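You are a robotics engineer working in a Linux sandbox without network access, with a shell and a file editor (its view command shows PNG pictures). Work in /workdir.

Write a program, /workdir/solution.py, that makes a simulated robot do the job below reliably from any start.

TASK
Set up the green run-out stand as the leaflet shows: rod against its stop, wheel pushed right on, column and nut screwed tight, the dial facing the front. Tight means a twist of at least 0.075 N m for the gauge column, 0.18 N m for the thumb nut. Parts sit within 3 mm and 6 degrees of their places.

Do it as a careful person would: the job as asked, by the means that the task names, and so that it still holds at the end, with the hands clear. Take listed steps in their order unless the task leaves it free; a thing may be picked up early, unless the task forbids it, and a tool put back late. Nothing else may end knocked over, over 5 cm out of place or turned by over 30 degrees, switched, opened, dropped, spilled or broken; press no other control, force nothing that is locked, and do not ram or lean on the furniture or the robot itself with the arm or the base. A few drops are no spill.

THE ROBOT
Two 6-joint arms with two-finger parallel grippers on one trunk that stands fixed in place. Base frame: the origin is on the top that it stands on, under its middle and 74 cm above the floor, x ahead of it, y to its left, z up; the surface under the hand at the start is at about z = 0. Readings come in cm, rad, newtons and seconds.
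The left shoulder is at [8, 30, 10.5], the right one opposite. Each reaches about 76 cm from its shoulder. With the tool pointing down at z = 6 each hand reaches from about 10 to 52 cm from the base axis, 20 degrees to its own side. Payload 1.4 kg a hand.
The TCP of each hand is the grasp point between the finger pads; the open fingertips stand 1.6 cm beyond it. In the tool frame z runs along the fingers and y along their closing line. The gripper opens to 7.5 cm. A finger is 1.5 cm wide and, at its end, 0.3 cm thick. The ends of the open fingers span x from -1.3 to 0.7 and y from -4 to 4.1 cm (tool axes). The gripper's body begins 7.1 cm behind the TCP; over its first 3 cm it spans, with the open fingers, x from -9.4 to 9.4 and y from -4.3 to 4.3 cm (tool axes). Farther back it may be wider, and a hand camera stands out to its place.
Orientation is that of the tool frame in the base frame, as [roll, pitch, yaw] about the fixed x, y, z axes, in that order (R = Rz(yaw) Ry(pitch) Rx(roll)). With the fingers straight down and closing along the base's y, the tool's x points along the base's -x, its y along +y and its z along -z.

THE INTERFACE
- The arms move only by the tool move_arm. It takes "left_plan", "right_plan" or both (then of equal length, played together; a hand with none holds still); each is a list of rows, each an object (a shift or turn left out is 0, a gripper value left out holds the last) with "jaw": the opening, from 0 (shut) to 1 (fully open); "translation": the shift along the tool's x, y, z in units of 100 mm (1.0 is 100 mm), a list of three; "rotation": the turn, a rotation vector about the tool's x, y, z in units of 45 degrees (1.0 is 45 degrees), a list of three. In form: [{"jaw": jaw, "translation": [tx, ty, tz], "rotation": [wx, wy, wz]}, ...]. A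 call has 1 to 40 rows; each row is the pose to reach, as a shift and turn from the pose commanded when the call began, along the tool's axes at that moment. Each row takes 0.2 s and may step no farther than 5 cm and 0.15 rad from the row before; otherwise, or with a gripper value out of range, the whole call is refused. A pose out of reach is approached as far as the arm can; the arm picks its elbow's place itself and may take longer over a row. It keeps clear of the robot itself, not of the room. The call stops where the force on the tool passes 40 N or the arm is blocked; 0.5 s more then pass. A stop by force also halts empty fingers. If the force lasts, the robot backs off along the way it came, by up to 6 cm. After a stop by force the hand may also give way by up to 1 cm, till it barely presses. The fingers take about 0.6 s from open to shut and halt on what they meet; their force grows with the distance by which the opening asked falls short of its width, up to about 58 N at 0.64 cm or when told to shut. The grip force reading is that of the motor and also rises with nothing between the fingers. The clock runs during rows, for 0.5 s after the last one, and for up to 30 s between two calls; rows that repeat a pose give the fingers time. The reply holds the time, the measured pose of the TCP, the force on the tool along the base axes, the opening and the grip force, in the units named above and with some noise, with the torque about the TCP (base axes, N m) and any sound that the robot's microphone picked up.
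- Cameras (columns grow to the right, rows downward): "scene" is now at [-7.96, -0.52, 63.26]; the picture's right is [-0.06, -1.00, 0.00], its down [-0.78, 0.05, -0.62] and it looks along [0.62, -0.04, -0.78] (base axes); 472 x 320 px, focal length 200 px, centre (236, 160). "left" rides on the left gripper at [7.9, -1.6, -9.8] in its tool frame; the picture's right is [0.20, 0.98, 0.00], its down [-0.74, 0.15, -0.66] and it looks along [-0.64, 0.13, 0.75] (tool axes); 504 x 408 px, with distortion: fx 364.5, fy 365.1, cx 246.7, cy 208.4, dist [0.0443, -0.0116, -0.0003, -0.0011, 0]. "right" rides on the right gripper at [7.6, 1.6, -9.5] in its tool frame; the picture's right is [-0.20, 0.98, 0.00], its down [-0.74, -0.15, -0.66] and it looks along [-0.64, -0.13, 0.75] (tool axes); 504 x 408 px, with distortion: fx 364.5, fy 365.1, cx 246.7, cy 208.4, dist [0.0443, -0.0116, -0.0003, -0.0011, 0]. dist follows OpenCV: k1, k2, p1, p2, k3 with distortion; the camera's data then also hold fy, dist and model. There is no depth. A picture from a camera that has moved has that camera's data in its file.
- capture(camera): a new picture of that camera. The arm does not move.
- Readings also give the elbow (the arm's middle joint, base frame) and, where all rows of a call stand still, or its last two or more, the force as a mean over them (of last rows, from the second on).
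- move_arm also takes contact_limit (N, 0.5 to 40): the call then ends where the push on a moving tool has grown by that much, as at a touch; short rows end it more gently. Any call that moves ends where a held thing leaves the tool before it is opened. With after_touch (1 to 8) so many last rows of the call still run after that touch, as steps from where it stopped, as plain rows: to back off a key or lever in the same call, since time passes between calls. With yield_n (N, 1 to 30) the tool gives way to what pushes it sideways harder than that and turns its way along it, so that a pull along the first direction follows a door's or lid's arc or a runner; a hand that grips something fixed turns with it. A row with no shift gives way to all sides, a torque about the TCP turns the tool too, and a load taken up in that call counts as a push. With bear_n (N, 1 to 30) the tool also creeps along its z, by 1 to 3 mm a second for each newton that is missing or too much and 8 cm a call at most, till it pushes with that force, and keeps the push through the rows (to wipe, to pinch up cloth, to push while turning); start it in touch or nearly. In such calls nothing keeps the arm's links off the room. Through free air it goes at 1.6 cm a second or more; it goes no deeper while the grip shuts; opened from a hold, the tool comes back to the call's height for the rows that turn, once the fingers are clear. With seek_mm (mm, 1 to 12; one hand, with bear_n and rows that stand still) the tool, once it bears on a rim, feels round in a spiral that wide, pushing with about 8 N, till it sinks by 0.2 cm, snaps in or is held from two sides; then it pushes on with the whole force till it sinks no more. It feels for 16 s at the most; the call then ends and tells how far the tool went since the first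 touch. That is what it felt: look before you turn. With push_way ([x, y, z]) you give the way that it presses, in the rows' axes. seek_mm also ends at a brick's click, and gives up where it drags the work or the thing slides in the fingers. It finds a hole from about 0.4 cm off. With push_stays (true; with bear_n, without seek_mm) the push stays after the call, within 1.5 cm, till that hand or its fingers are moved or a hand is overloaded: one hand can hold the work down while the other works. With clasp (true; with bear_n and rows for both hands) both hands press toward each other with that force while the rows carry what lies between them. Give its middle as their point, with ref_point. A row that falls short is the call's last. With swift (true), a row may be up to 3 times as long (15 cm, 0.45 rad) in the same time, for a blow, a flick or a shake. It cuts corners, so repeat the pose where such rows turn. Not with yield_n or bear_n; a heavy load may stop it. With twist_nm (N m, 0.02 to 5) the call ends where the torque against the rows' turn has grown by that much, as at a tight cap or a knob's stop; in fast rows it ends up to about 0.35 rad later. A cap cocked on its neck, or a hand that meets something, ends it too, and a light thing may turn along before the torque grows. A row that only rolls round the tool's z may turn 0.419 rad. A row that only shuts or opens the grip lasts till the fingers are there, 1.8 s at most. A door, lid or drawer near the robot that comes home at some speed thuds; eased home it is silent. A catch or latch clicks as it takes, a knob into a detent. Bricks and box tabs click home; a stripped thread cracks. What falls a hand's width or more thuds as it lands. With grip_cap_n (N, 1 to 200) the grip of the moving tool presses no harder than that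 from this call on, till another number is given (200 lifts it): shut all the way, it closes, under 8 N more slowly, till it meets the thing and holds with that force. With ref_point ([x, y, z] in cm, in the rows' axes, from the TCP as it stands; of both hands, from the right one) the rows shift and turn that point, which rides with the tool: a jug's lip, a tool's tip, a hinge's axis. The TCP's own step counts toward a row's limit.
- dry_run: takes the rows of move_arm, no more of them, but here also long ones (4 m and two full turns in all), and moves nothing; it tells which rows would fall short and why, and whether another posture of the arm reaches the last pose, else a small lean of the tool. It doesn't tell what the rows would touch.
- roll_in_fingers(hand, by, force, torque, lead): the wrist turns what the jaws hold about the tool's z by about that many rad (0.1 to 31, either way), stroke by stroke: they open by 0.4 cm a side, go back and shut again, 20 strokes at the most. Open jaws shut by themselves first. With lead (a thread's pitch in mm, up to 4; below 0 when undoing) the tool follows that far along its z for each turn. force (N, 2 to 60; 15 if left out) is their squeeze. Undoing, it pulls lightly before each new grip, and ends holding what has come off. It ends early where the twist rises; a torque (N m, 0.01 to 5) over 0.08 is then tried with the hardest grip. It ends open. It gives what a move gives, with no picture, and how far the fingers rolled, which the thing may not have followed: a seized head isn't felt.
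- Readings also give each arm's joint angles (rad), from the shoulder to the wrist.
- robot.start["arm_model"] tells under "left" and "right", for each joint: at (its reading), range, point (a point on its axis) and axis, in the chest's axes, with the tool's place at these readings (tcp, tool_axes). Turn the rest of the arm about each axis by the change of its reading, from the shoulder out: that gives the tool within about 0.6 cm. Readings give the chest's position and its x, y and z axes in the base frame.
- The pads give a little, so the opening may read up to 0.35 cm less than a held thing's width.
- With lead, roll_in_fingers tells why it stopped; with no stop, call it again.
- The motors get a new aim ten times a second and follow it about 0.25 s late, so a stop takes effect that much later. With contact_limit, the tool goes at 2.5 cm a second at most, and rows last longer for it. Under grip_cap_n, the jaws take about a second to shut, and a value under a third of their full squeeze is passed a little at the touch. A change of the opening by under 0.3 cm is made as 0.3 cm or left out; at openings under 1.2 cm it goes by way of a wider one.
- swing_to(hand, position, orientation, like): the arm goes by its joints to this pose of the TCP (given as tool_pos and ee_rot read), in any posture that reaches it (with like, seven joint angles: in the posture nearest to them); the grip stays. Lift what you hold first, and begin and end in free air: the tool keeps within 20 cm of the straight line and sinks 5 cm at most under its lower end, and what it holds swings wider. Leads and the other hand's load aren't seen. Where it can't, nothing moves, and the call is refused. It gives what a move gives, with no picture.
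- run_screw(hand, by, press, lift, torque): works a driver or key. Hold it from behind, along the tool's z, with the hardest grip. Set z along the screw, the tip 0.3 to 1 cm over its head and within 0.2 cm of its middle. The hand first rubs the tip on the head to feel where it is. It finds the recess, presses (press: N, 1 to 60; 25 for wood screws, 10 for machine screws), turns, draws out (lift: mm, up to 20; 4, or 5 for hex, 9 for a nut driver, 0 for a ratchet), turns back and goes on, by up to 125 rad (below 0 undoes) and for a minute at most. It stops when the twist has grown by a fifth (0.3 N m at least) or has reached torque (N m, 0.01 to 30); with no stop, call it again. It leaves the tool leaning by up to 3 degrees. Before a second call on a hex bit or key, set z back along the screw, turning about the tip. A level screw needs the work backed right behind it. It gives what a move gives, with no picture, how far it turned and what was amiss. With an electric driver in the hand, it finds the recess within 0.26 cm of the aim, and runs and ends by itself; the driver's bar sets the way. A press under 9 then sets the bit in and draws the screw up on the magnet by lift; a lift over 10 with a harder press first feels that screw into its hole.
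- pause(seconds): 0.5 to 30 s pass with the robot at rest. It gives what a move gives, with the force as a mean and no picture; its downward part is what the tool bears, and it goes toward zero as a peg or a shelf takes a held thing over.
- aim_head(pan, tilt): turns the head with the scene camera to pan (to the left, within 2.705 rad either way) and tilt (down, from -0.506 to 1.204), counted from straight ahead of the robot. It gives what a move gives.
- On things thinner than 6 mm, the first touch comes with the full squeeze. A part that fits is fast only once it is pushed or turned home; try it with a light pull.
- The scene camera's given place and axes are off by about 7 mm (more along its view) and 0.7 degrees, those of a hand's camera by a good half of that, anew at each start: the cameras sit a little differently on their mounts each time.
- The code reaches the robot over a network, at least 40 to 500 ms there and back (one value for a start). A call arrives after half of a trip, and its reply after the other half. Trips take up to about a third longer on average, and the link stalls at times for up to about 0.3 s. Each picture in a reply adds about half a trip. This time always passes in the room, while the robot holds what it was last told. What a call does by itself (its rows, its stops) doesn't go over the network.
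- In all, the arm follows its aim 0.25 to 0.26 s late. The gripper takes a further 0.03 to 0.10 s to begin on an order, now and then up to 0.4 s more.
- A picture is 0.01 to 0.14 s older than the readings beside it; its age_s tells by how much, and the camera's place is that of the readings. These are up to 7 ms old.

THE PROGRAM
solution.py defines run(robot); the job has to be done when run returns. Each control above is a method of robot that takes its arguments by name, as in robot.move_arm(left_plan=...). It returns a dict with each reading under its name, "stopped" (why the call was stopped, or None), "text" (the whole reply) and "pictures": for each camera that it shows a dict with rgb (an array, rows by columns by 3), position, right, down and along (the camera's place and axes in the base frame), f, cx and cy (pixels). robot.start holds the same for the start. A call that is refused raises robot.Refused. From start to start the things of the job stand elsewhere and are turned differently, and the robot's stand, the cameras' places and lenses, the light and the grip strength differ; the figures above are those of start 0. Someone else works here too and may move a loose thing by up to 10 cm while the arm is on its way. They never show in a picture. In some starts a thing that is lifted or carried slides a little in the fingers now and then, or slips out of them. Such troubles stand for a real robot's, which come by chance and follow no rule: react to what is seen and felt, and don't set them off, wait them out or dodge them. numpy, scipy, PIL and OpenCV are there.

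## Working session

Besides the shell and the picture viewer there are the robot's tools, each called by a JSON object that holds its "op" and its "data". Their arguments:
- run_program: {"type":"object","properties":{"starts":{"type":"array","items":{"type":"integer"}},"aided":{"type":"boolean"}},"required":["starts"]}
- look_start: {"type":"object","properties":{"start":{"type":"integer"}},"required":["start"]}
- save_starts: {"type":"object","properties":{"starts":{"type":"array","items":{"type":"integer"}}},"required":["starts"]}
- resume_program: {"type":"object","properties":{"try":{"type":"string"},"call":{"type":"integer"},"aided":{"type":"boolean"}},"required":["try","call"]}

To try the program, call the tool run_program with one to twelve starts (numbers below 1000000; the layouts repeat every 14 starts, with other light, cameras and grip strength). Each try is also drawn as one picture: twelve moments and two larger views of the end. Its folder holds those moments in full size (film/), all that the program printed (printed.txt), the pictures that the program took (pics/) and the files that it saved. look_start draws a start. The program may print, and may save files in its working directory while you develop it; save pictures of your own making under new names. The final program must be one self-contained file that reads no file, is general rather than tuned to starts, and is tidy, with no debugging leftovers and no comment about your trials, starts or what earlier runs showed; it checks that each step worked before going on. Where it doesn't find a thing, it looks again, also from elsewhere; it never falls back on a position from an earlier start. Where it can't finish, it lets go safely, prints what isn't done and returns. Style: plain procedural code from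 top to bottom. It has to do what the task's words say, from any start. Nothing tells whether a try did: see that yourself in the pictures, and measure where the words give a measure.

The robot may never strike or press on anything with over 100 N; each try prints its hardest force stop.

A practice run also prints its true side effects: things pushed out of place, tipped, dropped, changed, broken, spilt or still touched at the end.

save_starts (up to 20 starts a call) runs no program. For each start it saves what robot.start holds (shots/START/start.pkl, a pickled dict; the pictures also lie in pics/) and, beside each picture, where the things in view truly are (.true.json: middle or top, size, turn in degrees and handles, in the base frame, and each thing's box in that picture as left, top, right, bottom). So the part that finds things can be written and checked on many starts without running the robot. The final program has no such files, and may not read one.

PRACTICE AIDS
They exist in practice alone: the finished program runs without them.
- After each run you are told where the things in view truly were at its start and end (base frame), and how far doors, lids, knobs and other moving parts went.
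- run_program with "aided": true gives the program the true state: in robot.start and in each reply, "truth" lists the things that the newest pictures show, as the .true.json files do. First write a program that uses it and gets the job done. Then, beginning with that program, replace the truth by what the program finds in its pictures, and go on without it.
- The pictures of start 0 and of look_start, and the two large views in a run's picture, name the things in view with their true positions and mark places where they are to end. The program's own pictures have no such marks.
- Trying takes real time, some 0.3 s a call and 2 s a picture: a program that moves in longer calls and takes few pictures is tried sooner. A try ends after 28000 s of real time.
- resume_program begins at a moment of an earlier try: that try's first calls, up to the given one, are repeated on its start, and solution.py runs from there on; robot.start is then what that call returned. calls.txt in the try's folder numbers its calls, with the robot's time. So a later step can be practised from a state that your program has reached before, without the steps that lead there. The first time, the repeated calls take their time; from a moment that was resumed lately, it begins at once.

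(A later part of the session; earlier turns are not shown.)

```bash
cd /workdir; cat src/s2*.py src/s3*.py
```

```text
# ---------------------------------------------------------------- shapes
# A shape holds points on its edges with their directions, cones whose outlines
# depend on the viewpoint, and convex solids that hide things and are in the way.

def shape(points=(), directions=(), faces=np.zeros(6), cones=(), solids=(), pose=SAME):
    points = apply(pose, np.reshape(points, (-1, 3)))
    planes, bounds = [], []
    for corners in (apply(pose, solid) for solid in solids):
        sides = ConvexHull(corners).equations
        sides = sides[np.unique(sides.round(4) + 0, axis=0, return_index=True)[1]]
        planes.append(np.resize(sides, (20, 4)))
        middle = (corners.min(0) + corners.max(0)) / 2
        bounds.append([*middle, length(corners - middle).max()])
    cones = [[*apply(pose, z0 * Z), *apply(pose, z1 * Z), r0, r1] for r0, z0, r1, z1 in cones]
    return {"points": points, "directions": np.reshape(directions, (-1, 3)) @ pose[:3, :3].T,
            "faces": np.tile(faces, (len(points), 1)), "cones": np.reshape(cones, (-1, 8)),
            "planes": np.reshape(planes, (-1, 20, 4)), "bounds": np.reshape(bounds, (-1, 4))}


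def join(*shapes):
    return {key: np.concatenate([each[key] for each in shapes]) for key in shapes[0]}


def solids(form, pose=SAME):
    """The solids of a shape that stands at a pose."""
    return {"planes": form["planes"] @ inv(pose),
            "bounds": np.c_[apply(pose, form["bounds"][:, :3]), form["bounds"][:, 3]]}


def line(start, end, step=0.3, faces=np.zeros(6)):
    """A straight edge. Given the normals of its two faces, it counts only as an outline."""
    way = np.subtract(end, start)
    count = max(1, int(round(length(way), 1) / step + 0.01))
    return shape(start + np.outer((np.arange(count) + 0.5) / count, way), np.tile(unit(way), (count, 1)), faces)


def circle(radius, z, count):
    return apply(turn(Z, around(count)), (radius, 0, z))


def ring(radius, z, pose=SAME):
    count = int(np.clip(round(radius, 1) * 20 + 0.1, 12, 48))
    return shape(circle(radius, z, count), np.cross(Z, circle(1, 0, count)), pose=pose)


def lathe(profile, pose=SAME, smooth=()):
    """A turned body from (radius, z) pairs; those listed as smooth show no ring."""
    cones = [(*a, *b) for a, b in zip(profile, profile[1:]) if abs(a[1] - b[1]) > 1e-6]
    bodies = [np.r_[circle(0.98 * r0, z0, 16), circle(0.98 * r1, z1, 16)] for r0, z0, r1, z1 in cones]
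    rings = [ring(radius, z, pose) for i, (radius, z) in enumerate(profile) if i not in smooth]
    return join(shape(cones=cones, solids=bodies, pose=pose), *rings)


def prism(outline, z0, z1, pose=SAME, step=0.3, pieces=(slice(None),)):
    """An outline drawn out along z; pieces name the corners of its convex parts."""
    low, high = (apply(pose, [(*corner, z) for corner in outline]) for z in (z0, z1))
    pairs = [*zip(low, np.roll(low, 1, 0)), *zip(high, np.roll(high, 1, 0)), *zip(low, high)]
    return join(shape(solids=[np.r_[low[i], high[i]] for i in pieces]), *[line(a, b, step) for a, b in pairs])


def box(x0, x1, y0, y1, z0, z1, pose=SAME, step=0.3):
    return prism([(x0, y0), (x1, y0), (x1, y1), (x0, y1)], z0, z1, pose, step)


def slab(x, half_x, half_y, height, chamfer):
    """A plate on the table with chamfered edges."""
    edges, corners = [], []
    for out, far, wide in ((X, half_x, half_y), (-X, half_x, half_y), (Y, half_y, half_x), (-Y, half_y, half_x)):
        along = np.cross(Z, out) * (wide - chamfer)
        for reach, z, faces in ((far - chamfer, height, np.r_[Z, out + Z]), (far, height - chamfer, np.r_[out + Z, out]),
                                (far, chamfer, np.r_[out, out - Z])):
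            middle = x * X + reach * out + z * Z
            edges.append(line(middle - along, middle + along, 0.6, faces))
            corners += [middle - along, middle + along]
    return join(shape(solids=[corners]), *edges)


def edges(form, eye):
    """Edge points and directions of a shape seen from eye (in the shape's frame), outlines included."""
    points, directions = [form["points"]], [form["directions"]]
    for cone in form["cones"]:
        low, high, (r0, r1) = cone[:3], cone[3:6], cone[6:]
        height, axis = length(high - low), unit(high - low)
        level = (eye - low) @ axis
        out = eye - low - level * axis
        near = np.clip((r0 + (r1 - r0) * level / height) / max(length(out), 1e-6), -1, 1)
        count = max(1, int(round(height, 1) / 0.25 + 0.01))
        for side in (1, -1):
            radial = near * unit(out) + side * np.sqrt(1 - near ** 2) * np.cross(axis, unit(out))
            start, end = low + r0 * radial, high + r1 * radial
            points.append(start + np.outer((np.arange(count) + 0.5) / count, end - start))
            directions.append(np.tile(unit(end - start), (count, 1)))
    return np.concatenate(points), np.concatenate(directions)


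def hidden(bodies, eye, points, slack=0.1):
    """Which points lie behind more than a sliver of any solid."""
    ways, far = unit(points - eye), length(points - eye)
    centres, radii = bodies["bounds"][:, :3] - eye, bodies["bounds"][:, 3]
    along = ways @ centres.T
    ray, body = np.nonzero(((centres ** 2).sum(1) - along ** 2 < radii ** 2) & (along - radii < far[:, None]))
    outside = (bodies["planes"] @ np.r_[eye, 1])[body]
    rate = np.einsum("nkj,nj->nk", bodies["planes"][body, :, :3], ways[ray])
    cross = -outside / np.where(np.abs(rate) < 1e-7, 1e-7, rate)
    enter = np.where(rate <= -1e-7, cross, 0).max(1, initial=0)
    leave = np.where(rate > -1e-7, cross, 1e9).min(1, initial=1e9)
    result = np.zeros(len(points), bool)
    result[ray[np.minimum(leave, far[ray]) - enter > slack]] = True
    return result


def gaps(bodies, points, radii, most=3.0):
    """For each ball, the distance to the nearest solid, counted up to most."""
    flat, sizes = points.reshape(-1, 3), np.broadcast_to(radii, points.shape[:-1]).ravel()
    result, squares = np.full(len(flat), most), (flat ** 2).sum(1)
    low, high = flat.min(0) - sizes.max() - most, flat.max(0) + sizes.max() + most
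    for planes, (*centre, radius) in zip(bodies["planes"], bodies["bounds"]):
        if length(np.clip(centre, low, high) - centre) < radius:
            near = np.nonzero(squares - 2 * flat @ centre + np.dot(centre, centre) < (sizes + radius + most) ** 2)[0]
            distance = (planes[:, :3] @ flat[near].T + planes[:, 3:]).max(0) - sizes[near]
            result[near] = np.minimum(result[near], distance)
    return result.reshape(points.shape[:-1])


# ---------------------------------------------------------------- the robot's body

OPEN, NARROW = 7.5, 0.6
# Sections of a finger: z, from x, to x, thickness.
FINGER = np.array([(1.6, -0.45, 0.59, 0.28), (0.16, -1.75, 0.6, 0.53), (-1.2, -2.97, 0.61, 0.76),
                   (-4.7, -6.1, 0.65, 2.2), (-7.1, -9.4, 0.95, 2.3)])
FINGER_SOLID = shape(solids=[[(x, y, z) for z, x0, x1, thick in FINGER[i:i + 2] for x in (x0 - 0.1, x1 + 0.05)
                              for y in (-0.03, thick + 0.08)] for i in range(4)])
MIRROR = frame(np.diag([1.0, -1, 1]))
BALL_SIDES = unit(ConvexHull([np.roll((0, a, b * 1.618), k) for a in (1, -1) for b in (1, -1)
                              for k in range(3)]).equations[:, :3])
# Balls (x, y, z, radius) in the frames of the links; the last ones, in the left tool's frame.
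LINK_BALLS = {0: [(0, 0, -6.5, 5.2), (1, 0, -1, 5.2)],
              1: [(0, 0, z, 4.3) for z in (5, 10.5, 16, 21.5)],
              2: [(0, 0, 0, 5.2)] + [(-6, 0, z, 3.8) for z in (2, 7, 12, 16.5, 21, 24.5)],
              3: [(-2, 0, 3.7, 3.8), (-3, 0, 7.4, 3.8), (1, 0, 7.4, 3.8)],
              6: [(-4.4, 0, -12.5, 3.5), (0.5, 0, -11.5, 1.6), (3, -0.6, -12, 1.4), (5.5, -1.2, -12, 1.4)]
              + [(x, y, -9, 2.1) for x in (-7.5, -4.4, -1.2) for y in (-3.9, -1.3, 1.3, 3.9)]
              + [(x, y, z, 1.55) for x, z in ((9.4, -10), (7.8, -11.4)) for y in (-2.8, -0.7)]}
SHOULDER_BALLS, CAMERA_BALLS = 6, 4


def finger_balls(opening):
    balls = []
    for z in (1.45, 0.95, 0.35, -0.35, -1.2, -2.1, -3.1, -4.2, -5.4, -6.6):
        x0, x1, thick = (np.interp(-z, -FINGER[:, 0], FINGER[:, i]) for i in (1, 2, 3))
        count = int((x1 - x0 - thick) / max(0.55, 0.75 * thick)) + 2
        balls += [(x, side * (opening + thick) / 2, z, thick / 2) for side in (1, -1)
                  for x in np.linspace(x0 + thick / 2, x1 - thick / 2, count)]
    return np.array(balls)


def arm_balls(hand, q):
    """Centres and radii of the balls that make up an arm, without its fingers."""
    arm = ARM[hand]
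    links = [arm["foot"] @ link for link in chain(hand, q + arm["offset"])]
    links[6] = links[6] @ arm["tip"] @ (SAME if hand == "left" else MIRROR)
    centres = [apply(links[i], np.array(balls)[:, :3]) for i, balls in LINK_BALLS.items()]
    return np.concatenate(centres, -2), np.concatenate([np.array(balls)[:, 3] for balls in LINK_BALLS.values()])


def ball_solids(centres, radii):
    offsets = -centres @ BALL_SIDES.T - radii[:, None]
    return {"planes": np.dstack([np.broadcast_to(BALL_SIDES, (len(radii), 20, 3)), offsets]),
            "bounds": np.c_[centres, 1.26 * radii]}


def finger_solids(pose, opening):
    return join(*[solids(FINGER_SOLID, pose @ flip @ at(0, opening / 2)) for flip in (SAME, MIRROR)])


# ---------------------------------------------------------------- the things

PLATE = 2.2
DOWEL = [(0.29, PLATE), (0.29, PLATE + 0.8), (0.17, PLATE + 0.92)]
STAND_OUTLINE = join(slab(4, 9, 16.5, PLATE, 0.2),
                     *[line((3.4 * a, 10 * b, PLATE), (3.4 * b, -10 * a, PLATE), 0.4) for a in (1, -1) for b in (1, -1)])
STAND = join(STAND_OUTLINE,
             *[lathe(DOWEL, at(x, y), (1,)) for x in (-1.7, 1.7) for y in (-7, 7)],
             lathe([(1.02, PLATE), (1.02, PLATE + 1.53)], at(0, 13.35), (0,)),
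             lathe([(0.36, PLATE), (0.36, PLATE + 1.12), (0.26, PLATE + 1.22)], at(7, 0), (1,)),
             lathe([(0.29, PLATE), (0.29, PLATE + 8.9), (0.17, PLATE + 9.1)], at(11.6, 0), (1,)),
             *[join(ring(0.73, 2.25, at(x, y)), shape(solids=[np.r_[circle(0.6, PLATE, 6), circle(0.6, 2.8, 6)]], pose=at(x, y)))
               for x in (-3.9, 11.9) for y in (-15.4, 15.4)])
MAST = lathe([(5.8, 0), (5.8, 5), (4.2, 9), (4.2, 60)])
ARM_PLATE = box(-4.5, 4.5, -10.5, 10.5, 0, 1.2)
BEHIND_STAND = box(16, 45, -45, 45, 0, 28)  # kept clear until the leaflet has been found
UPRIGHT = turn(X, np.pi / 2)  # stands a drawing in x and y up into x and z
FLIP = turn(X, np.pi)


def vee(half, height, mouth, apex, thick, pose=SAME, foot=0.0):
    corners = [(half, foot), (half, height), (mouth, height), (0, apex), (-mouth, height), (-half, height), (-half, foot)]
    return prism(corners, -thick / 2, thick / 2, pose @ UPRIGHT, pieces=([0, 1, 2, 3, 6], [0, 3, 4, 5, 6]))


def frame_lines(y0, y1, v0, v1):
    """A rectangle on the leaflet's sloping face."""
    corners = apply(turn(Y, 0.524), [(0, y0, v0), (0, y1, v0), (0, y1, v1), (0, y0, v1)])
    return join(*[line(corners[i - 1], corners[i], 0.8) for i in range(4)])


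def kind(form, colour, middle, skin, rests, step=0.3, twins=(), wobble=0.03, sure=0.5):
    """What is known of a kind of thing.

    Its colour is strongest at middle. The skin lists a colour, points that have it and the way they face.
    Rests are the ways it can lie, step is how finely it is searched for, twins are poses that look alike,
    wobble is how far it may lean, and sure is the likeness that leaves no doubt.
    """
    points = np.concatenate([edges(form, 100 * eye)[0] for eye in np.eye(3) + 0.01])
    hull = points[np.unique((points / 0.5).round(), axis=0, return_index=True)[1]]
    rests = [at(0, 0, -apply(rest, points)[:, 2].min()) @ rest for rest in rests]
    return {"form": form, "hull": hull, "colour": colour, "middle": np.array(middle, float), "skin": skin,
            "rests": rests, "step": step, "twins": twins, "wobble": wobble, "sure": sure}


FACE = turn(Y, -np.pi / 2)  # from the dial's frame to one whose z leaves its face
VEE = kind(vee(2.8, 4.6, 1.8, 2.8, 2.6), "blue", (0, 0, 2),
           [("blue", grid([-2, -1, 1, 2], [-0.7, 0.7], [0.8, 2.4]), 0 * Z)],
           [SAME, UPRIGHT, turn(Y, np.pi / 2), FLIP])
KIND = {
    "stand": {"form": STAND},
    "unknown": {"form": BEHIND_STAND},
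    "leaflet": kind(join(shape(solids=[[(x, y, z) for x, z in ((0.2, 0), (15.4, 26.3), (19.3, 0)) for y in (-21, 21)]]),
                         frame_lines(-21, 21, 0.3, 30.3), frame_lines(-19.7, -10.5, 2.2, 7.2),
                         frame_lines(-10.1, 10.1, 1.05, 27.3), frame_lines(-20.2, 20.2, 9.75, 18.55)),
                    "green", (2.35, -15.1, 4.07), [("green", apply(turn(Y, 0.524), grid([0], [-11.5, -13, -17, -18.5], [5.5, 6.5])), 0 * Z)],
                    [SAME], step=0.6, wobble=0.005),
    "cradle": kind(join(slab(0, 6, 10, 1, 0.2), vee(2.4, 3.3, 1.9, 1.4, 2.4, at(-3.2, -4), 1),
                        *[vee(1.03, 3.15, 0.85, 2.3, 1.2, at(3.5, y), 1) for y in (-7, 7)]),
                   "pale", (0, 0, 1), [("pale", grid([-4, 0], [0, 4, 8], [1]), 0 * Z)], [SAME], step=0.7,
                   twins=[turn(Z, np.pi)], wobble=0.005, sure=0.32),
    "board": kind(join(slab(0, 6.5, 4, 1, 0.2), lathe([(1.05, 1), (1.05, 2.6)], at(-4, 0)), ring(0.6, 2.6, at(-4, 0)),
                       lathe([(0.95, 1), (0.95, 5.6)], at(3.5, 0)), ring(0.45, 5.6, at(3.5, 0))),
                  "pale", (0, 0, 1), [("pale", grid([-5, 0, 5], [-2.7, 2.7], [1]), 0 * Z)], [SAME], step=0.5,
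                  twins=[turn(Z, np.pi)], wobble=0.005),
    "vee": VEE,
    "second vee": VEE,
    "stop": kind(lathe([(0.49, 0), (0.49, 1.5), (0.79, 1.5), (0.79, 4.9), (0.63, 5.1)]), "red", (0, 0, 3.3),
                 [("red", grid([0], [0], [2, 2.6, 3.2, 3.8, 4.4]), 0 * Z)], [SAME, FLIP, UPRIGHT]),
    "rod": kind(lathe([(0.6, 0), (0.6, 21.5), (0.4, 21.5), (0.4, 23.8), (0.2, 24)], smooth=(3,)), "black", (0, 0, 22.8),
                [("black", grid([0], [0], [22, 22.5, 23, 23.5]), 0 * Z)], [UPRIGHT], step=0.4, twins=[at(0, 0, 24) @ FLIP]),
    "wheel": kind(join(lathe([(2, -0.9), (2, 0.9)]), *[ring(radius, z) for radius in (0.52, 0.9) for z in (-0.9, 0.9)]),
                  "black", (0, 0, 0), [("black", circle(1.5, 0, 10), 0 * Z)], [UPRIGHT, SAME]),
    "column": kind(join(lathe([(1.3, 0), (1.3, 2.03), (0.6, 2.03), (0.6, 8.05), (0.38, 8.2), (0.38, 10.1)]), ring(0.4, 0)),
                   "clutter", (0, 0, 1.5), [], [SAME, turn(X, 1.68)], step=0.35, sure=0.42),
    "sleeve": kind(join(lathe([(1.28, 0), (1.28, 5)]), ring(0.63, 0), ring(0.63, 5)), "yellow", (0, 0, 2.5),
                   [("yellow", np.r_[circle(0.9, 1, 5), circle(0.9, 4, 5)], 0 * Z)], [SAME, UPRIGHT]),
    "arm": kind(join(box(-8.1, 6, -1.1, 1.1, 0, 1.4, step=0.45), *[ring(radius, z, at(x, 0)) for z in (0, 1.4)
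                                                          for x, radius in ((-7, 0.42), (0, 0.63), (4.6, 0.34))]),
                "orange", (-1.05, 0, 0.7), [("orange", grid([-7.8, -5, -3, 2, 3.5, 5.5], [-0.6, 0.6], [0.7]), 0 * Z)],
                [SAME, UPRIGHT], step=0.4, twins=[at(-2.1, 0) @ turn(Z, np.pi)]),
    "nut": kind(join(lathe([(1.4, 0), (1.4, 1.6)]), ring(0.43, 0), ring(0.43, 1.6)), "yellow", (0, 0, 0.8),
                [("yellow", circle(0.95, 0.8, 8), 0 * Z)], [SAME, UPRIGHT]),
    "dial": kind(join(lathe([(2.43, -1), (2.6, -0.83), (2.6, 0.88)], FACE), ring(2.66, 1.02, FACE), lathe([(0.28, 2.6), (0.28, 3.4)], smooth=(0,)),
                      lathe([(0.15, -7.6), (0.15, -5.9), (0.39, -5.7), (0.39, -3), (0.7, -3), (0.7, -2.55)], smooth=(0, 1))),
                 "black", (0, 0, 0), [("black", apply(FACE, circle(1.5, -1, 8)), X), ("not black", apply(FACE, circle(1.5, 1, 8)), -X)],
                 [FACE, inv(FACE), UPRIGHT], twins=np.r_[turn(X, around(48)), turn(X, around(48)) @ turn(Z, np.pi)], wobble=0.3),
}
FIXTURES = ("leaflet", "cradle", "board")
HOMES = {"rod": ("cradle", at(3.5, 12, 3.2) @ UPRIGHT), "wheel": ("cradle", at(-3.2, -4, 4.2) @ UPRIGHT)}
WHERE = {}  # the last known pose of every thing
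```

```bash
cd /workdir; cat src/s4*.py src/s5*.py
```

```text
# ---------------------------------------------------------------- pictures

RECENT = []  # the few shots whose filtered images are kept


def filtered(shot, key):
    """A shot's colour gradients (in units of its grain), edge directions or hue, saturation and value."""
    images = shot["images"]
    if not images:
        RECENT.append(images)
        if len(RECENT) > 7:
            RECENT.pop(0).clear()
    if key not in images:
        if key == "gradient":
            smooth = cv2.GaussianBlur(shot["rgb"].astype(np.float32), (0, 0), 0.7)
            gx, gy = cv2.Scharr(smooth, -1, 1, 0, scale=1 / 32), cv2.Scharr(smooth, -1, 0, 1, scale=1 / 32)
            grain = max(float(np.median(length(gx[::4, ::4]))), 0.6)
            images[key] = gx / grain, gy / grain
        elif key == "hsv":
            smooth = cv2.GaussianBlur(shot["rgb"].astype(np.float32) / 255, (0, 0), 0.9)
            images[key] = cv2.split(cv2.cvtColor(smooth, cv2.COLOR_RGB2HSV))
        elif key == 0:
            gx, gy = filtered(shot, "gradient")
            xx, yy, xy = (np.einsum("ijk,ijk->ij", a, b) for a, b in ((gx, gx), (gy, gy), (gx, gy)))
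            images[key] = np.dstack([xx - yy, 2 * xy]) / (xx + yy + 16)[..., None]
        else:
            images[key] = cv2.GaussianBlur(filtered(shot, 0), (0, 0), key)
    return images[key]


HUES = {"green": (125, 180, 0.27), "blue": (208, 255, 0.48), "red": (335, 8, 0.45), "orange": (8, 33, 0.45),
        "yellow": (34, 64, 0.4)}


def coloured(shot, colour):
    """An image that is 1 where the shot has that colour. Black and pale are measured against the table."""
    kept = shot.setdefault("colours", {})
    if colour not in kept:
        hue, saturation, value = filtered(shot, "hsv")
        blueness = saturation * np.cos(np.radians(hue - 215))
        grey = ((saturation < 0.35) & (value > 0.6 * np.percentile(value[::4, ::4], 85)))[:260]
        bright, blue = (np.median(image[:260][grey]) if grey.any() else 0 for image in (value, blueness))
        masks = {name: ((hue - low) % 360 < (high - low) % 360) & (saturation > least) & (value > 0.08)
                 for name, (low, high, least) in HUES.items()}
        masks["black"] = (value < 0.55 * bright) & (saturation < 0.4)
        masks["not black"] = ~masks["black"]
        masks["pale"] = (value > 0.9 * bright) & (saturation < 0.3) & (value / max(bright, 0.1) + 3 * (blue - blueness) > 1.2)
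        strong = filtered(shot, 0) * (length(filtered(shot, 0)) > 0.45)[..., None]
        masks["clutter"] = cv2.GaussianBlur(length(strong), (0, 0), 6) - length(cv2.GaussianBlur(strong, (0, 0), 6)) > 0.08
        kept.update({name: np.packbits(mask, 1) for name, mask in masks.items()})
    return np.unpackbits(kept[colour], 1).astype(np.float32)


def project(shot, points):
    """Pixels of points given in the camera's frame."""
    depth = np.maximum(points[..., 2], 0.5)
    x, y = points[..., 0] / depth, points[..., 1] / depth
    k1, k2, p1, p2 = map(float, shot["dist"][:4])
    r2 = np.minimum(x * x + y * y, 2)
    radial = 1 + r2 * (k1 + k2 * r2)
    return np.stack([shot["f"] * (x * radial + 2 * p1 * x * y + p2 * (r2 + 2 * x * x)) + shot["cx"],
                     shot["fy"] * (y * radial + p1 * (r2 + 2 * y * y) + 2 * p2 * x * y) + shot["cy"]], -1)


def framed(shot, points):
    """Whether points given in the camera's frame fall inside the picture."""
    pixels = project(shot, points)
    return (points[..., 2] > 2) & (pixels > 3).all(-1) & (pixels < np.array(shot["rgb"].shape[1::-1]) - 4).all(-1)


def sample(image, pixels):
    pixels = pixels.astype(np.float32)
    return cv2.remap(image, pixels[..., 0], pixels[..., 1], cv2.INTER_LINEAR, borderMode=cv2.BORDER_REPLICATE)


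def furniture(without=()):
    """The solids of everything known but the arms."""
    feet = [ARM[hand]["foot"] for hand in SIDE]
    middle = (feet[0] @ at(-6, -30) + feet[1] @ at(-6, 30)) / 2
    return join(solids(MAST, at(*middle[:2, 3])), *[solids(ARM_PLATE, pose) for pose in feet],
                *[solids(KIND[name]["form"], pose) for name, pose in WHERE.items() if name not in without])


def screens(shot, without=()):
    """The solids that may hide things in a shot."""
    bodies = [furniture(without)]
    for hand, (q, opening) in shot["arms"].items():
        centres, radii = arm_balls(hand, q)
        pose = tool_at(hand, q)
        if hand == shot["hand"]:
            exact = shot["camera"] @ inv(ARM[hand]["mount"])
            centres, radii = apply(exact @ inv(pose), centres[:-CAMERA_BALLS]), radii[:-CAMERA_BALLS]
            pose = exact
        bodies += [ball_solids(centres, radii), finger_solids(pose, opening)]
    return join(*bodies)


def in_sight(shot, points, bodies):
    """Whether a shot shows these points of the room."""
    seen = framed(shot, apply(inv(shot["camera"]), points))
    seen[seen] = ~hidden(bodies, shot["camera"][:3, 3], points[seen])
    return seen


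def outline(shot, form, pose, bodies=None):
    """The edge points that show of a shape at a pose in the camera's frame, their pixels and normals."""
    eye = inv(pose)[:3, 3]
    points, directions = edges(form, eye)
    local = apply(pose, points)
    pixels = project(shot, local)
    along = project(shot, apply(pose, points + 0.01 * directions)) - pixels
    seen = framed(shot, local) & (length(along) > 0.002 * shot["f"] / np.maximum(local[:, 2], 1))
    ways = form["points"] - eye
    seen[:len(ways)] &= (ways * form["faces"][:, :3]).sum(1) * (ways * form["faces"][:, 3:]).sum(1) <= 0
    seen[seen] = ~hidden(form, eye, points[seen])
    if bodies is not None:
        seen[seen] = ~hidden(bodies, shot["camera"][:3, 3], apply(shot["camera"], local[seen]))
    return points[seen], pixels[seen], unit(along[seen])[:, ::-1] * (-1, 1)


def nearest_edges(shot, pixels, normals, reach):
    """How far along its normal the likeliest edge lies from each pixel, and how strong it is."""
    steps = np.arange(-reach - 1, reach + 1.1, 0.5)
    across = pixels[:, None] + steps[:, None] * normals[:, None]
    along = (normals[:, ::-1] * (1, -1))[:, None]
    gx, gy = (sum(sample(image, across + k * along) for k in (-1.5, 0, 1.5)) / 3 for image in filtered(shot, "gradient"))
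    nx, ny = normals[:, None, :1], normals[:, None, 1:]
    power = np.maximum(length(gx * nx + gy * ny) - length(gx * ny - gy * nx), 0)
    inner = power[:, 1:-1]
    score = ((inner >= power[:, :-2]) & (inner > power[:, 2:]) & (inner > 2)) * np.sqrt(inner)
    score = score * np.exp(-(steps[1:-1] / reach) ** 2)
    row, best = np.arange(len(pixels)), score.argmax(1)
    before, peak, after = (power[row, best + k] for k in range(3))
    offset = steps[best + 1] + 0.25 * (before - after) / np.minimum(before - 2 * peak + after, -1e-6)
    return offset, np.where(score[row, best] > 0, peak, 0)


def fit(terms, spread, reaches, x=None):
    """Adjust x, expected within spread of zero, till shapes lie on the edges of shots.

    A term is (shot, shape, function from x to the shape's pose in the camera, solids in the way).
    Gives x, its information matrix and, for each term, the edge points that fit and that should show.
    """
    prior = np.diag(1 / np.square(spread))
    x = np.zeros(len(prior)) if x is None else x
    for reach in reaches:
        rows, misses, trust, counts = [np.zeros((0, len(x)))], [[]], [[]], []
        for shot, form, place, bodies in terms:
            points, pixels, normals = outline(shot, form, place(x), bodies)
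            counts.append(len(points))
            if len(points):
                offset, strength = nearest_edges(shot, pixels, normals, reach)
                moved = project(shot, apply(np.array([place(x + step) for step in 1e-4 * np.eye(len(x))]), points))
                rows.append(((moved - pixels) * normals).sum(2).T / 1e-4)
                misses.append(np.where(strength > 0, -offset, 99))
                trust.append(np.minimum(strength / 8, 1))
        rows, misses, trust = (np.concatenate(each) for each in (rows, misses, trust))
        step = 0 * x
        for share in (2, 3, 4, 4, 5):
            weight = trust / (1 + ((misses + rows @ step) / max(reach / share, 0.5)) ** 2) ** 2 / max(reach / 3, 1) ** 2
            information = rows.T @ (rows * weight[:, None])
            step = -np.linalg.solve(information + prior, rows.T @ (weight * misses) + prior @ x)
        x = x + step
    good = [each.sum() for each in np.split(np.abs(misses + rows @ step) < 1, np.cumsum(counts)[:-1])]
    return x, information, np.array(good), np.array(counts)


def agreement(shot, form, poses, bodies=None, blur=0):
    """How well a shape's edges match a shot at each of many poses in the camera's frame, all close to the first."""
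    points, _, normals = outline(shot, form, poses[0], bodies)
    count = len(points)
    if count < 8:
        return np.zeros(len(poses)), 0
    points, normals = points[::count // 110 + 1], normals[::count // 110 + 1]
    found = sample(filtered(shot, blur), project(shot, apply(poses.astype(np.float32), points.astype(np.float32))))
    wanted = np.c_[normals[:, 0] ** 2 - normals[:, 1] ** 2, 2 * normals[:, 0] * normals[:, 1]]
    return found.reshape(len(poses), -1) @ wanted.ravel().astype(np.float32) / len(points), count
# ---------------------------------------------------------------- moving and looking

LINK = {}  # the robot


def read_pose(reply, hand):
    return frame(Rotation.from_euler("xyz", reply[hand + "_ee_rot"]).as_matrix(), reply[hand + "_tool_pos"])


def read_camera(picture):
    axes = np.array([picture["right"], picture["down"], picture["along"]]).T
    return frame(Rotation.from_matrix(axes).as_matrix(), picture["position"])


def take_in(reply):
    for hand, arm in ARM.items():
        arm.update(q=solve(hand, inv(foot(hand)) @ read_pose(reply, hand)), opening=reply[hand + "_grip_width"],
                   force=np.array(reply[hand + "_ft_force"]), torque=np.array(reply[hand + "_torque"]))
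        if arm["holds"]:
            WHERE[arm["holds"]] = tool(hand) @ arm["grip"]


def snap(hand):
    """A new shot from a hand's camera, taken at rest."""
    for _ in range(3):
        before = tool(hand)
        picture = LINK["robot"].capture(camera=hand)["pictures"][hand]
        ARM[hand]["q"] = solve(hand, inv(foot(hand)) @ read_camera(picture) @ inv(ARM[hand]["given mount"]))
        drift = untwist(inv(before) @ tool(hand))
        DEV.say(" drift", drift) if length(drift[:3]) + 15 * length(drift[3:]) > 0.08 else 0  #dev
        if length(drift[:3]) + 15 * length(drift[3:]) < 0.15:
            break
    shot = {key: picture[key] for key in ("rgb", "f", "cx", "cy")}
    shot.update(fy=picture.get("fy", picture["f"]), dist=picture.get("dist", np.zeros(5)), hand=hand, images={},
                arms={name: (arm["q"], arm["opening"]) for name, arm in ARM.items()},
                camera=tool(hand) @ ARM[hand]["mount"])
    DEV.shot(shot)  #dev
    return shot


def drive(hand, path, jaw=None, pressing=False, **options):
    """Play joint angles as rows. Unless pressing, the next move starts from where the arm has got to."""
    arm = ARM[hand]
    for first in range(0, len(path), 40):
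        part = np.array(path[first:first + 40])
        steps = untwist(inv(chain(hand, arm["aim"])[-1]) @ chain(hand, part)[-1])
        rows = [{"translation": (step[:3] / 10).tolist(), "rotation": (step[3:] / (np.pi / 4)).tolist()} for step in steps]
        if jaw is not None:
            rows = [dict(row, jaw=float(np.clip(jaw / OPEN, 0, 1))) for row in rows]
        reply = LINK["robot"].move_arm(**{hand + "_plan": rows}, **options)
        take_in(reply)
        DEV.moved(hand, part, reply)  #dev
        arm["aim"] = part[-1]
        if reply["stopped"] or "out of reach" in reply["text"]:
            arm["aim"] = arm["q"]
            return reply
    if not pressing:
        arm["aim"] = arm["q"]
    return reply


def glide(hand, pose, step=1.5, rest=1, **options):
    """Move the tool in a straight line."""
    start = tool_at(hand, ARM[hand]["aim"])
    way = untwist(inv(start) @ pose)
    path = list(joints_for(hand, between(start, pose, int(max(length(way[:3]) / step, length(way[3:]) / 0.1)) + 1)))
    return drive(hand, path + path[-1:] * rest, **options)


def settle(hand, pose, within=0.03, **options):
    """Move the tool to a pose in free air and take out what the soft joints leave."""
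    for _ in range(4):
        reply = glide(hand, pose, **options)
        miss = untwist(inv(pose) @ tool(hand))
        if reply["stopped"] or (length(miss[:3]) < within and length(miss[3:]) < within / 6):
            break
    return reply


def set_jaw(hand, opening, **options):
    return drive(hand, [ARM[hand]["aim"]] * 4, jaw=opening, pressing=True, **options)


def clearance(hand, q, opening, bodies, load=np.zeros((0, 3)), shun=True):
    """The room left round an arm at joint angles q, with points of a load in the tool's frame.

    With shun, the other arm counts as it stands now.
    """
    q = np.atleast_2d(q)
    centres, radii = arm_balls(hand, q)
    small = np.r_[finger_balls(opening), np.c_[load, np.zeros(len(load))]]
    points = np.concatenate([centres[:, SHOULDER_BALLS:], apply(tool_at(hand, q), small[:, :3])], 1)
    sizes = np.r_[radii[SHOULDER_BALLS:] + 0.5, small[:, 3]]
    room = np.minimum(gaps(bodies, points, sizes), points[..., 2] - sizes).min(1)
    own = length(points[:, len(LINK_BALLS[2]):, None] - centres[:, None, :SHOULDER_BALLS])
    room = np.minimum(room, (own - sizes[len(LINK_BALLS[2]):, None] - radii[:SHOULDER_BALLS]).min((1, 2)))
    other = OTHER[hand]
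    centres, radii = arm_balls(other, ARM[other]["q"])
    if shun:
        fingers = finger_balls(ARM[other]["opening"])[::3]
        centres, radii = np.r_[centres, apply(tool(other), fingers[:, :3])], np.r_[radii, fingers[:, 3] + 0.4]
    else:
        centres, radii = centres[:2], radii[:2]
    apart = np.sqrt(np.maximum((points ** 2).sum(2)[..., None] - 2 * points @ centres.T + (centres ** 2).sum(1), 0))
    return np.minimum(room, (apart - sizes[:, None] - radii - 2).min((1, 2)))


def load_of(hand):
    name = ARM[hand]["holds"]
    return apply(ARM[hand]["grip"], KIND[name]["hull"]) if name else np.zeros((0, 3))


def joint_path(hand, stops, step):
    """Joint angles through some stops, so close that the tool moves by less than step between them."""
    path = []
    for start, end in zip(stops, stops[1:]):
        poses = chain(hand, np.linspace(start, end, 9))[-1]
        moves = untwist(inv(poses[:-1]) @ poses[1:])
        count = int(max(8 * length(moves[:, :3]).max(), 240 * length(moves[:, 3:]).max(), 30 * abs(end - start).max()) / step) + 1
        path += list(np.linspace(start, end, count + 1)[1:])


def route(hand, goal):
    """Stops on a free way to some joint angles; it keeps high, as loose things may have been moved."""
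    arm = ARM[hand]
    start, opening, load, bodies = arm["q"], arm["opening"], load_of(hand), furniture((arm["holds"],))
    ends = clearance(hand, [start, goal], opening, bodies, load)
    lowest = np.r_[load, [(0, 0, 1.6), (-9.4, 0, -6.5), (10, 0, -8.5)]]

    def cost(stops):
        path = np.concatenate([np.linspace(a, b, 7) for a, b in zip(stops, stops[1:])])
        poses = tool_at(hand, path)
        low = np.maximum(11.5 - apply(poses, lowest)[..., 2].min(1), 0)
        return (length(np.diff(path, axis=0)) + 0.02 * length(np.diff(poses[:, :2, 3], axis=0)) * low[1:]).sum()

    def is_free(stops):
        path = joint_path(hand, stops, 2.0)
        away = np.minimum(*[length(path - end) * 5 + min(room, 1) - 0.15 for end, room in zip((start, goal), ends)])
        return (leeway(hand, path).min() > min(leeway(hand, start), 0) - 0.01
                and (clearance(hand, path, opening, bodies, load) > np.minimum(away, 1.5)).all())

    def raised(q):
        lifts = [(0, -a, -b, 0, 0, 0) for a, b in ((0.15, 0), (0.3, 0), (0.1, 0.25), (0.3, 0.3))]
        return [[]] + [[np.clip(q + lift, LOW + 0.1, HIGH - 0.1)] for lift in lifts]

    ways = [[start, *a, *b, goal] for a in raised(start) for b in raised(goal)]
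    for attempt in range(4):
        for stops in sorted(ways, key=cost):
            if is_free(stops):
                return stops
        ways = []
        for _ in range(30):
            share = np.sort(RANDOM.uniform(0, 1, (1 + attempt, 1)), 0)
            via = start + share * (goal - start) + RANDOM.normal((0, -0.3, -0.1, 0, 0, 0), 0.35, (1 + attempt, 6))
            ways.append([start, *raised(start)[RANDOM.integers(3)], *np.clip(via, LOW + 0.12, HIGH - 0.12),
                         *raised(goal)[RANDOM.integers(3)], goal])
    return None


def travel(hand, goal, jaw=None):
    """Take an arm to some joint angles by a free way; whether there was one."""
    stops = route(hand, goal)
    if stops is None:
        DEV.say("no route", hand, goal)  #dev
        return False
    path = list(joint_path(hand, [ARM[hand]["aim"]] + stops[1:], 3.2 if ARM[hand]["holds"] else 4.0))
    before = ([ARM[hand]["aim"]] + path)[-2]
    reply = drive(hand, path[:-1] + [before + share * (goal - before) for share in (0.6, 0.9, 1, 1)], jaw=jaw)
    if reply["stopped"]:
        raise Trouble(f"the {hand} arm was stopped on its way: {reply['stopped']}")
    return True


def park(hand):
    """Draw an arm back to its own side, high above the table."""
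    for swing in (0.0, -0.4, 0.4, -0.8):
        goal = np.array([swing, -0.35, 1.45, 1.3, np.pi / 2, 0])
        if length(goal - ARM[hand]["q"]) < 0.1 or (
                clearance(hand, goal, ARM[hand]["opening"], furniture((ARM[hand]["holds"],)), load_of(hand))[0] > 2
                and travel(hand, goal)):
            return


def viewpoints(hand, targets, near, far, steep, lowest, opening=NARROW, most=60):
    """Random joint angles, in reach and clear of things, from which the camera faces one of some targets.

    The target shows just past the fingertips, under a slope whose sine is at least steep.
    """
    count, targets = 6000, np.atleast_2d(targets)
    targets = targets[RANDOM.integers(len(targets), size=count)]
    way = targets - ARM[hand]["foot"][:3, 3]
    swing, lean, pitch, spin = RANDOM.uniform((-0.8, -0.8, -0.7, -2), (0.8, 0.8, 0.9, 2), (count, 4)).T
    poses = turn(Z, np.arctan2(way[:, 1], way[:, 0]) + swing) @ turn(X, lean) @ turn(Y, -pitch) @ DOWN @ turn(Z, spin)
    spot = apply(ARM[hand]["mount"], RANDOM.uniform(near, far, (count, 1)) * unit(np.array([0, -0.27, 1])))
    poses[:, :3, 3] = targets - (poses[:, :3, :3] @ spot[..., None])[..., 0]
    slope = unit((poses @ ARM[hand]["mount"])[:, :3, 3] - targets)[:, 2]
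    q = joints_for(hand, poses[(slope > steep) & (poses[:, 2, 3] > lowest)])
    q = q[leeway(hand, q) > 0.06][:2 * most]
    return q[clearance(hand, q, opening, furniture()) > 2][:most] if len(q) else q


def pretend(hand, q, shot, opening=None):
    """What a shot like this one would cover if it were taken at other joint angles."""
    arms = {name: (arm["q"], arm["opening"]) for name, arm in ARM.items()}
    arms[hand] = q, ARM[hand]["opening"] if opening is None else opening
    return dict(shot, hand=hand, arms=arms, camera=tool_at(hand, q) @ ARM[hand]["mount"])
```

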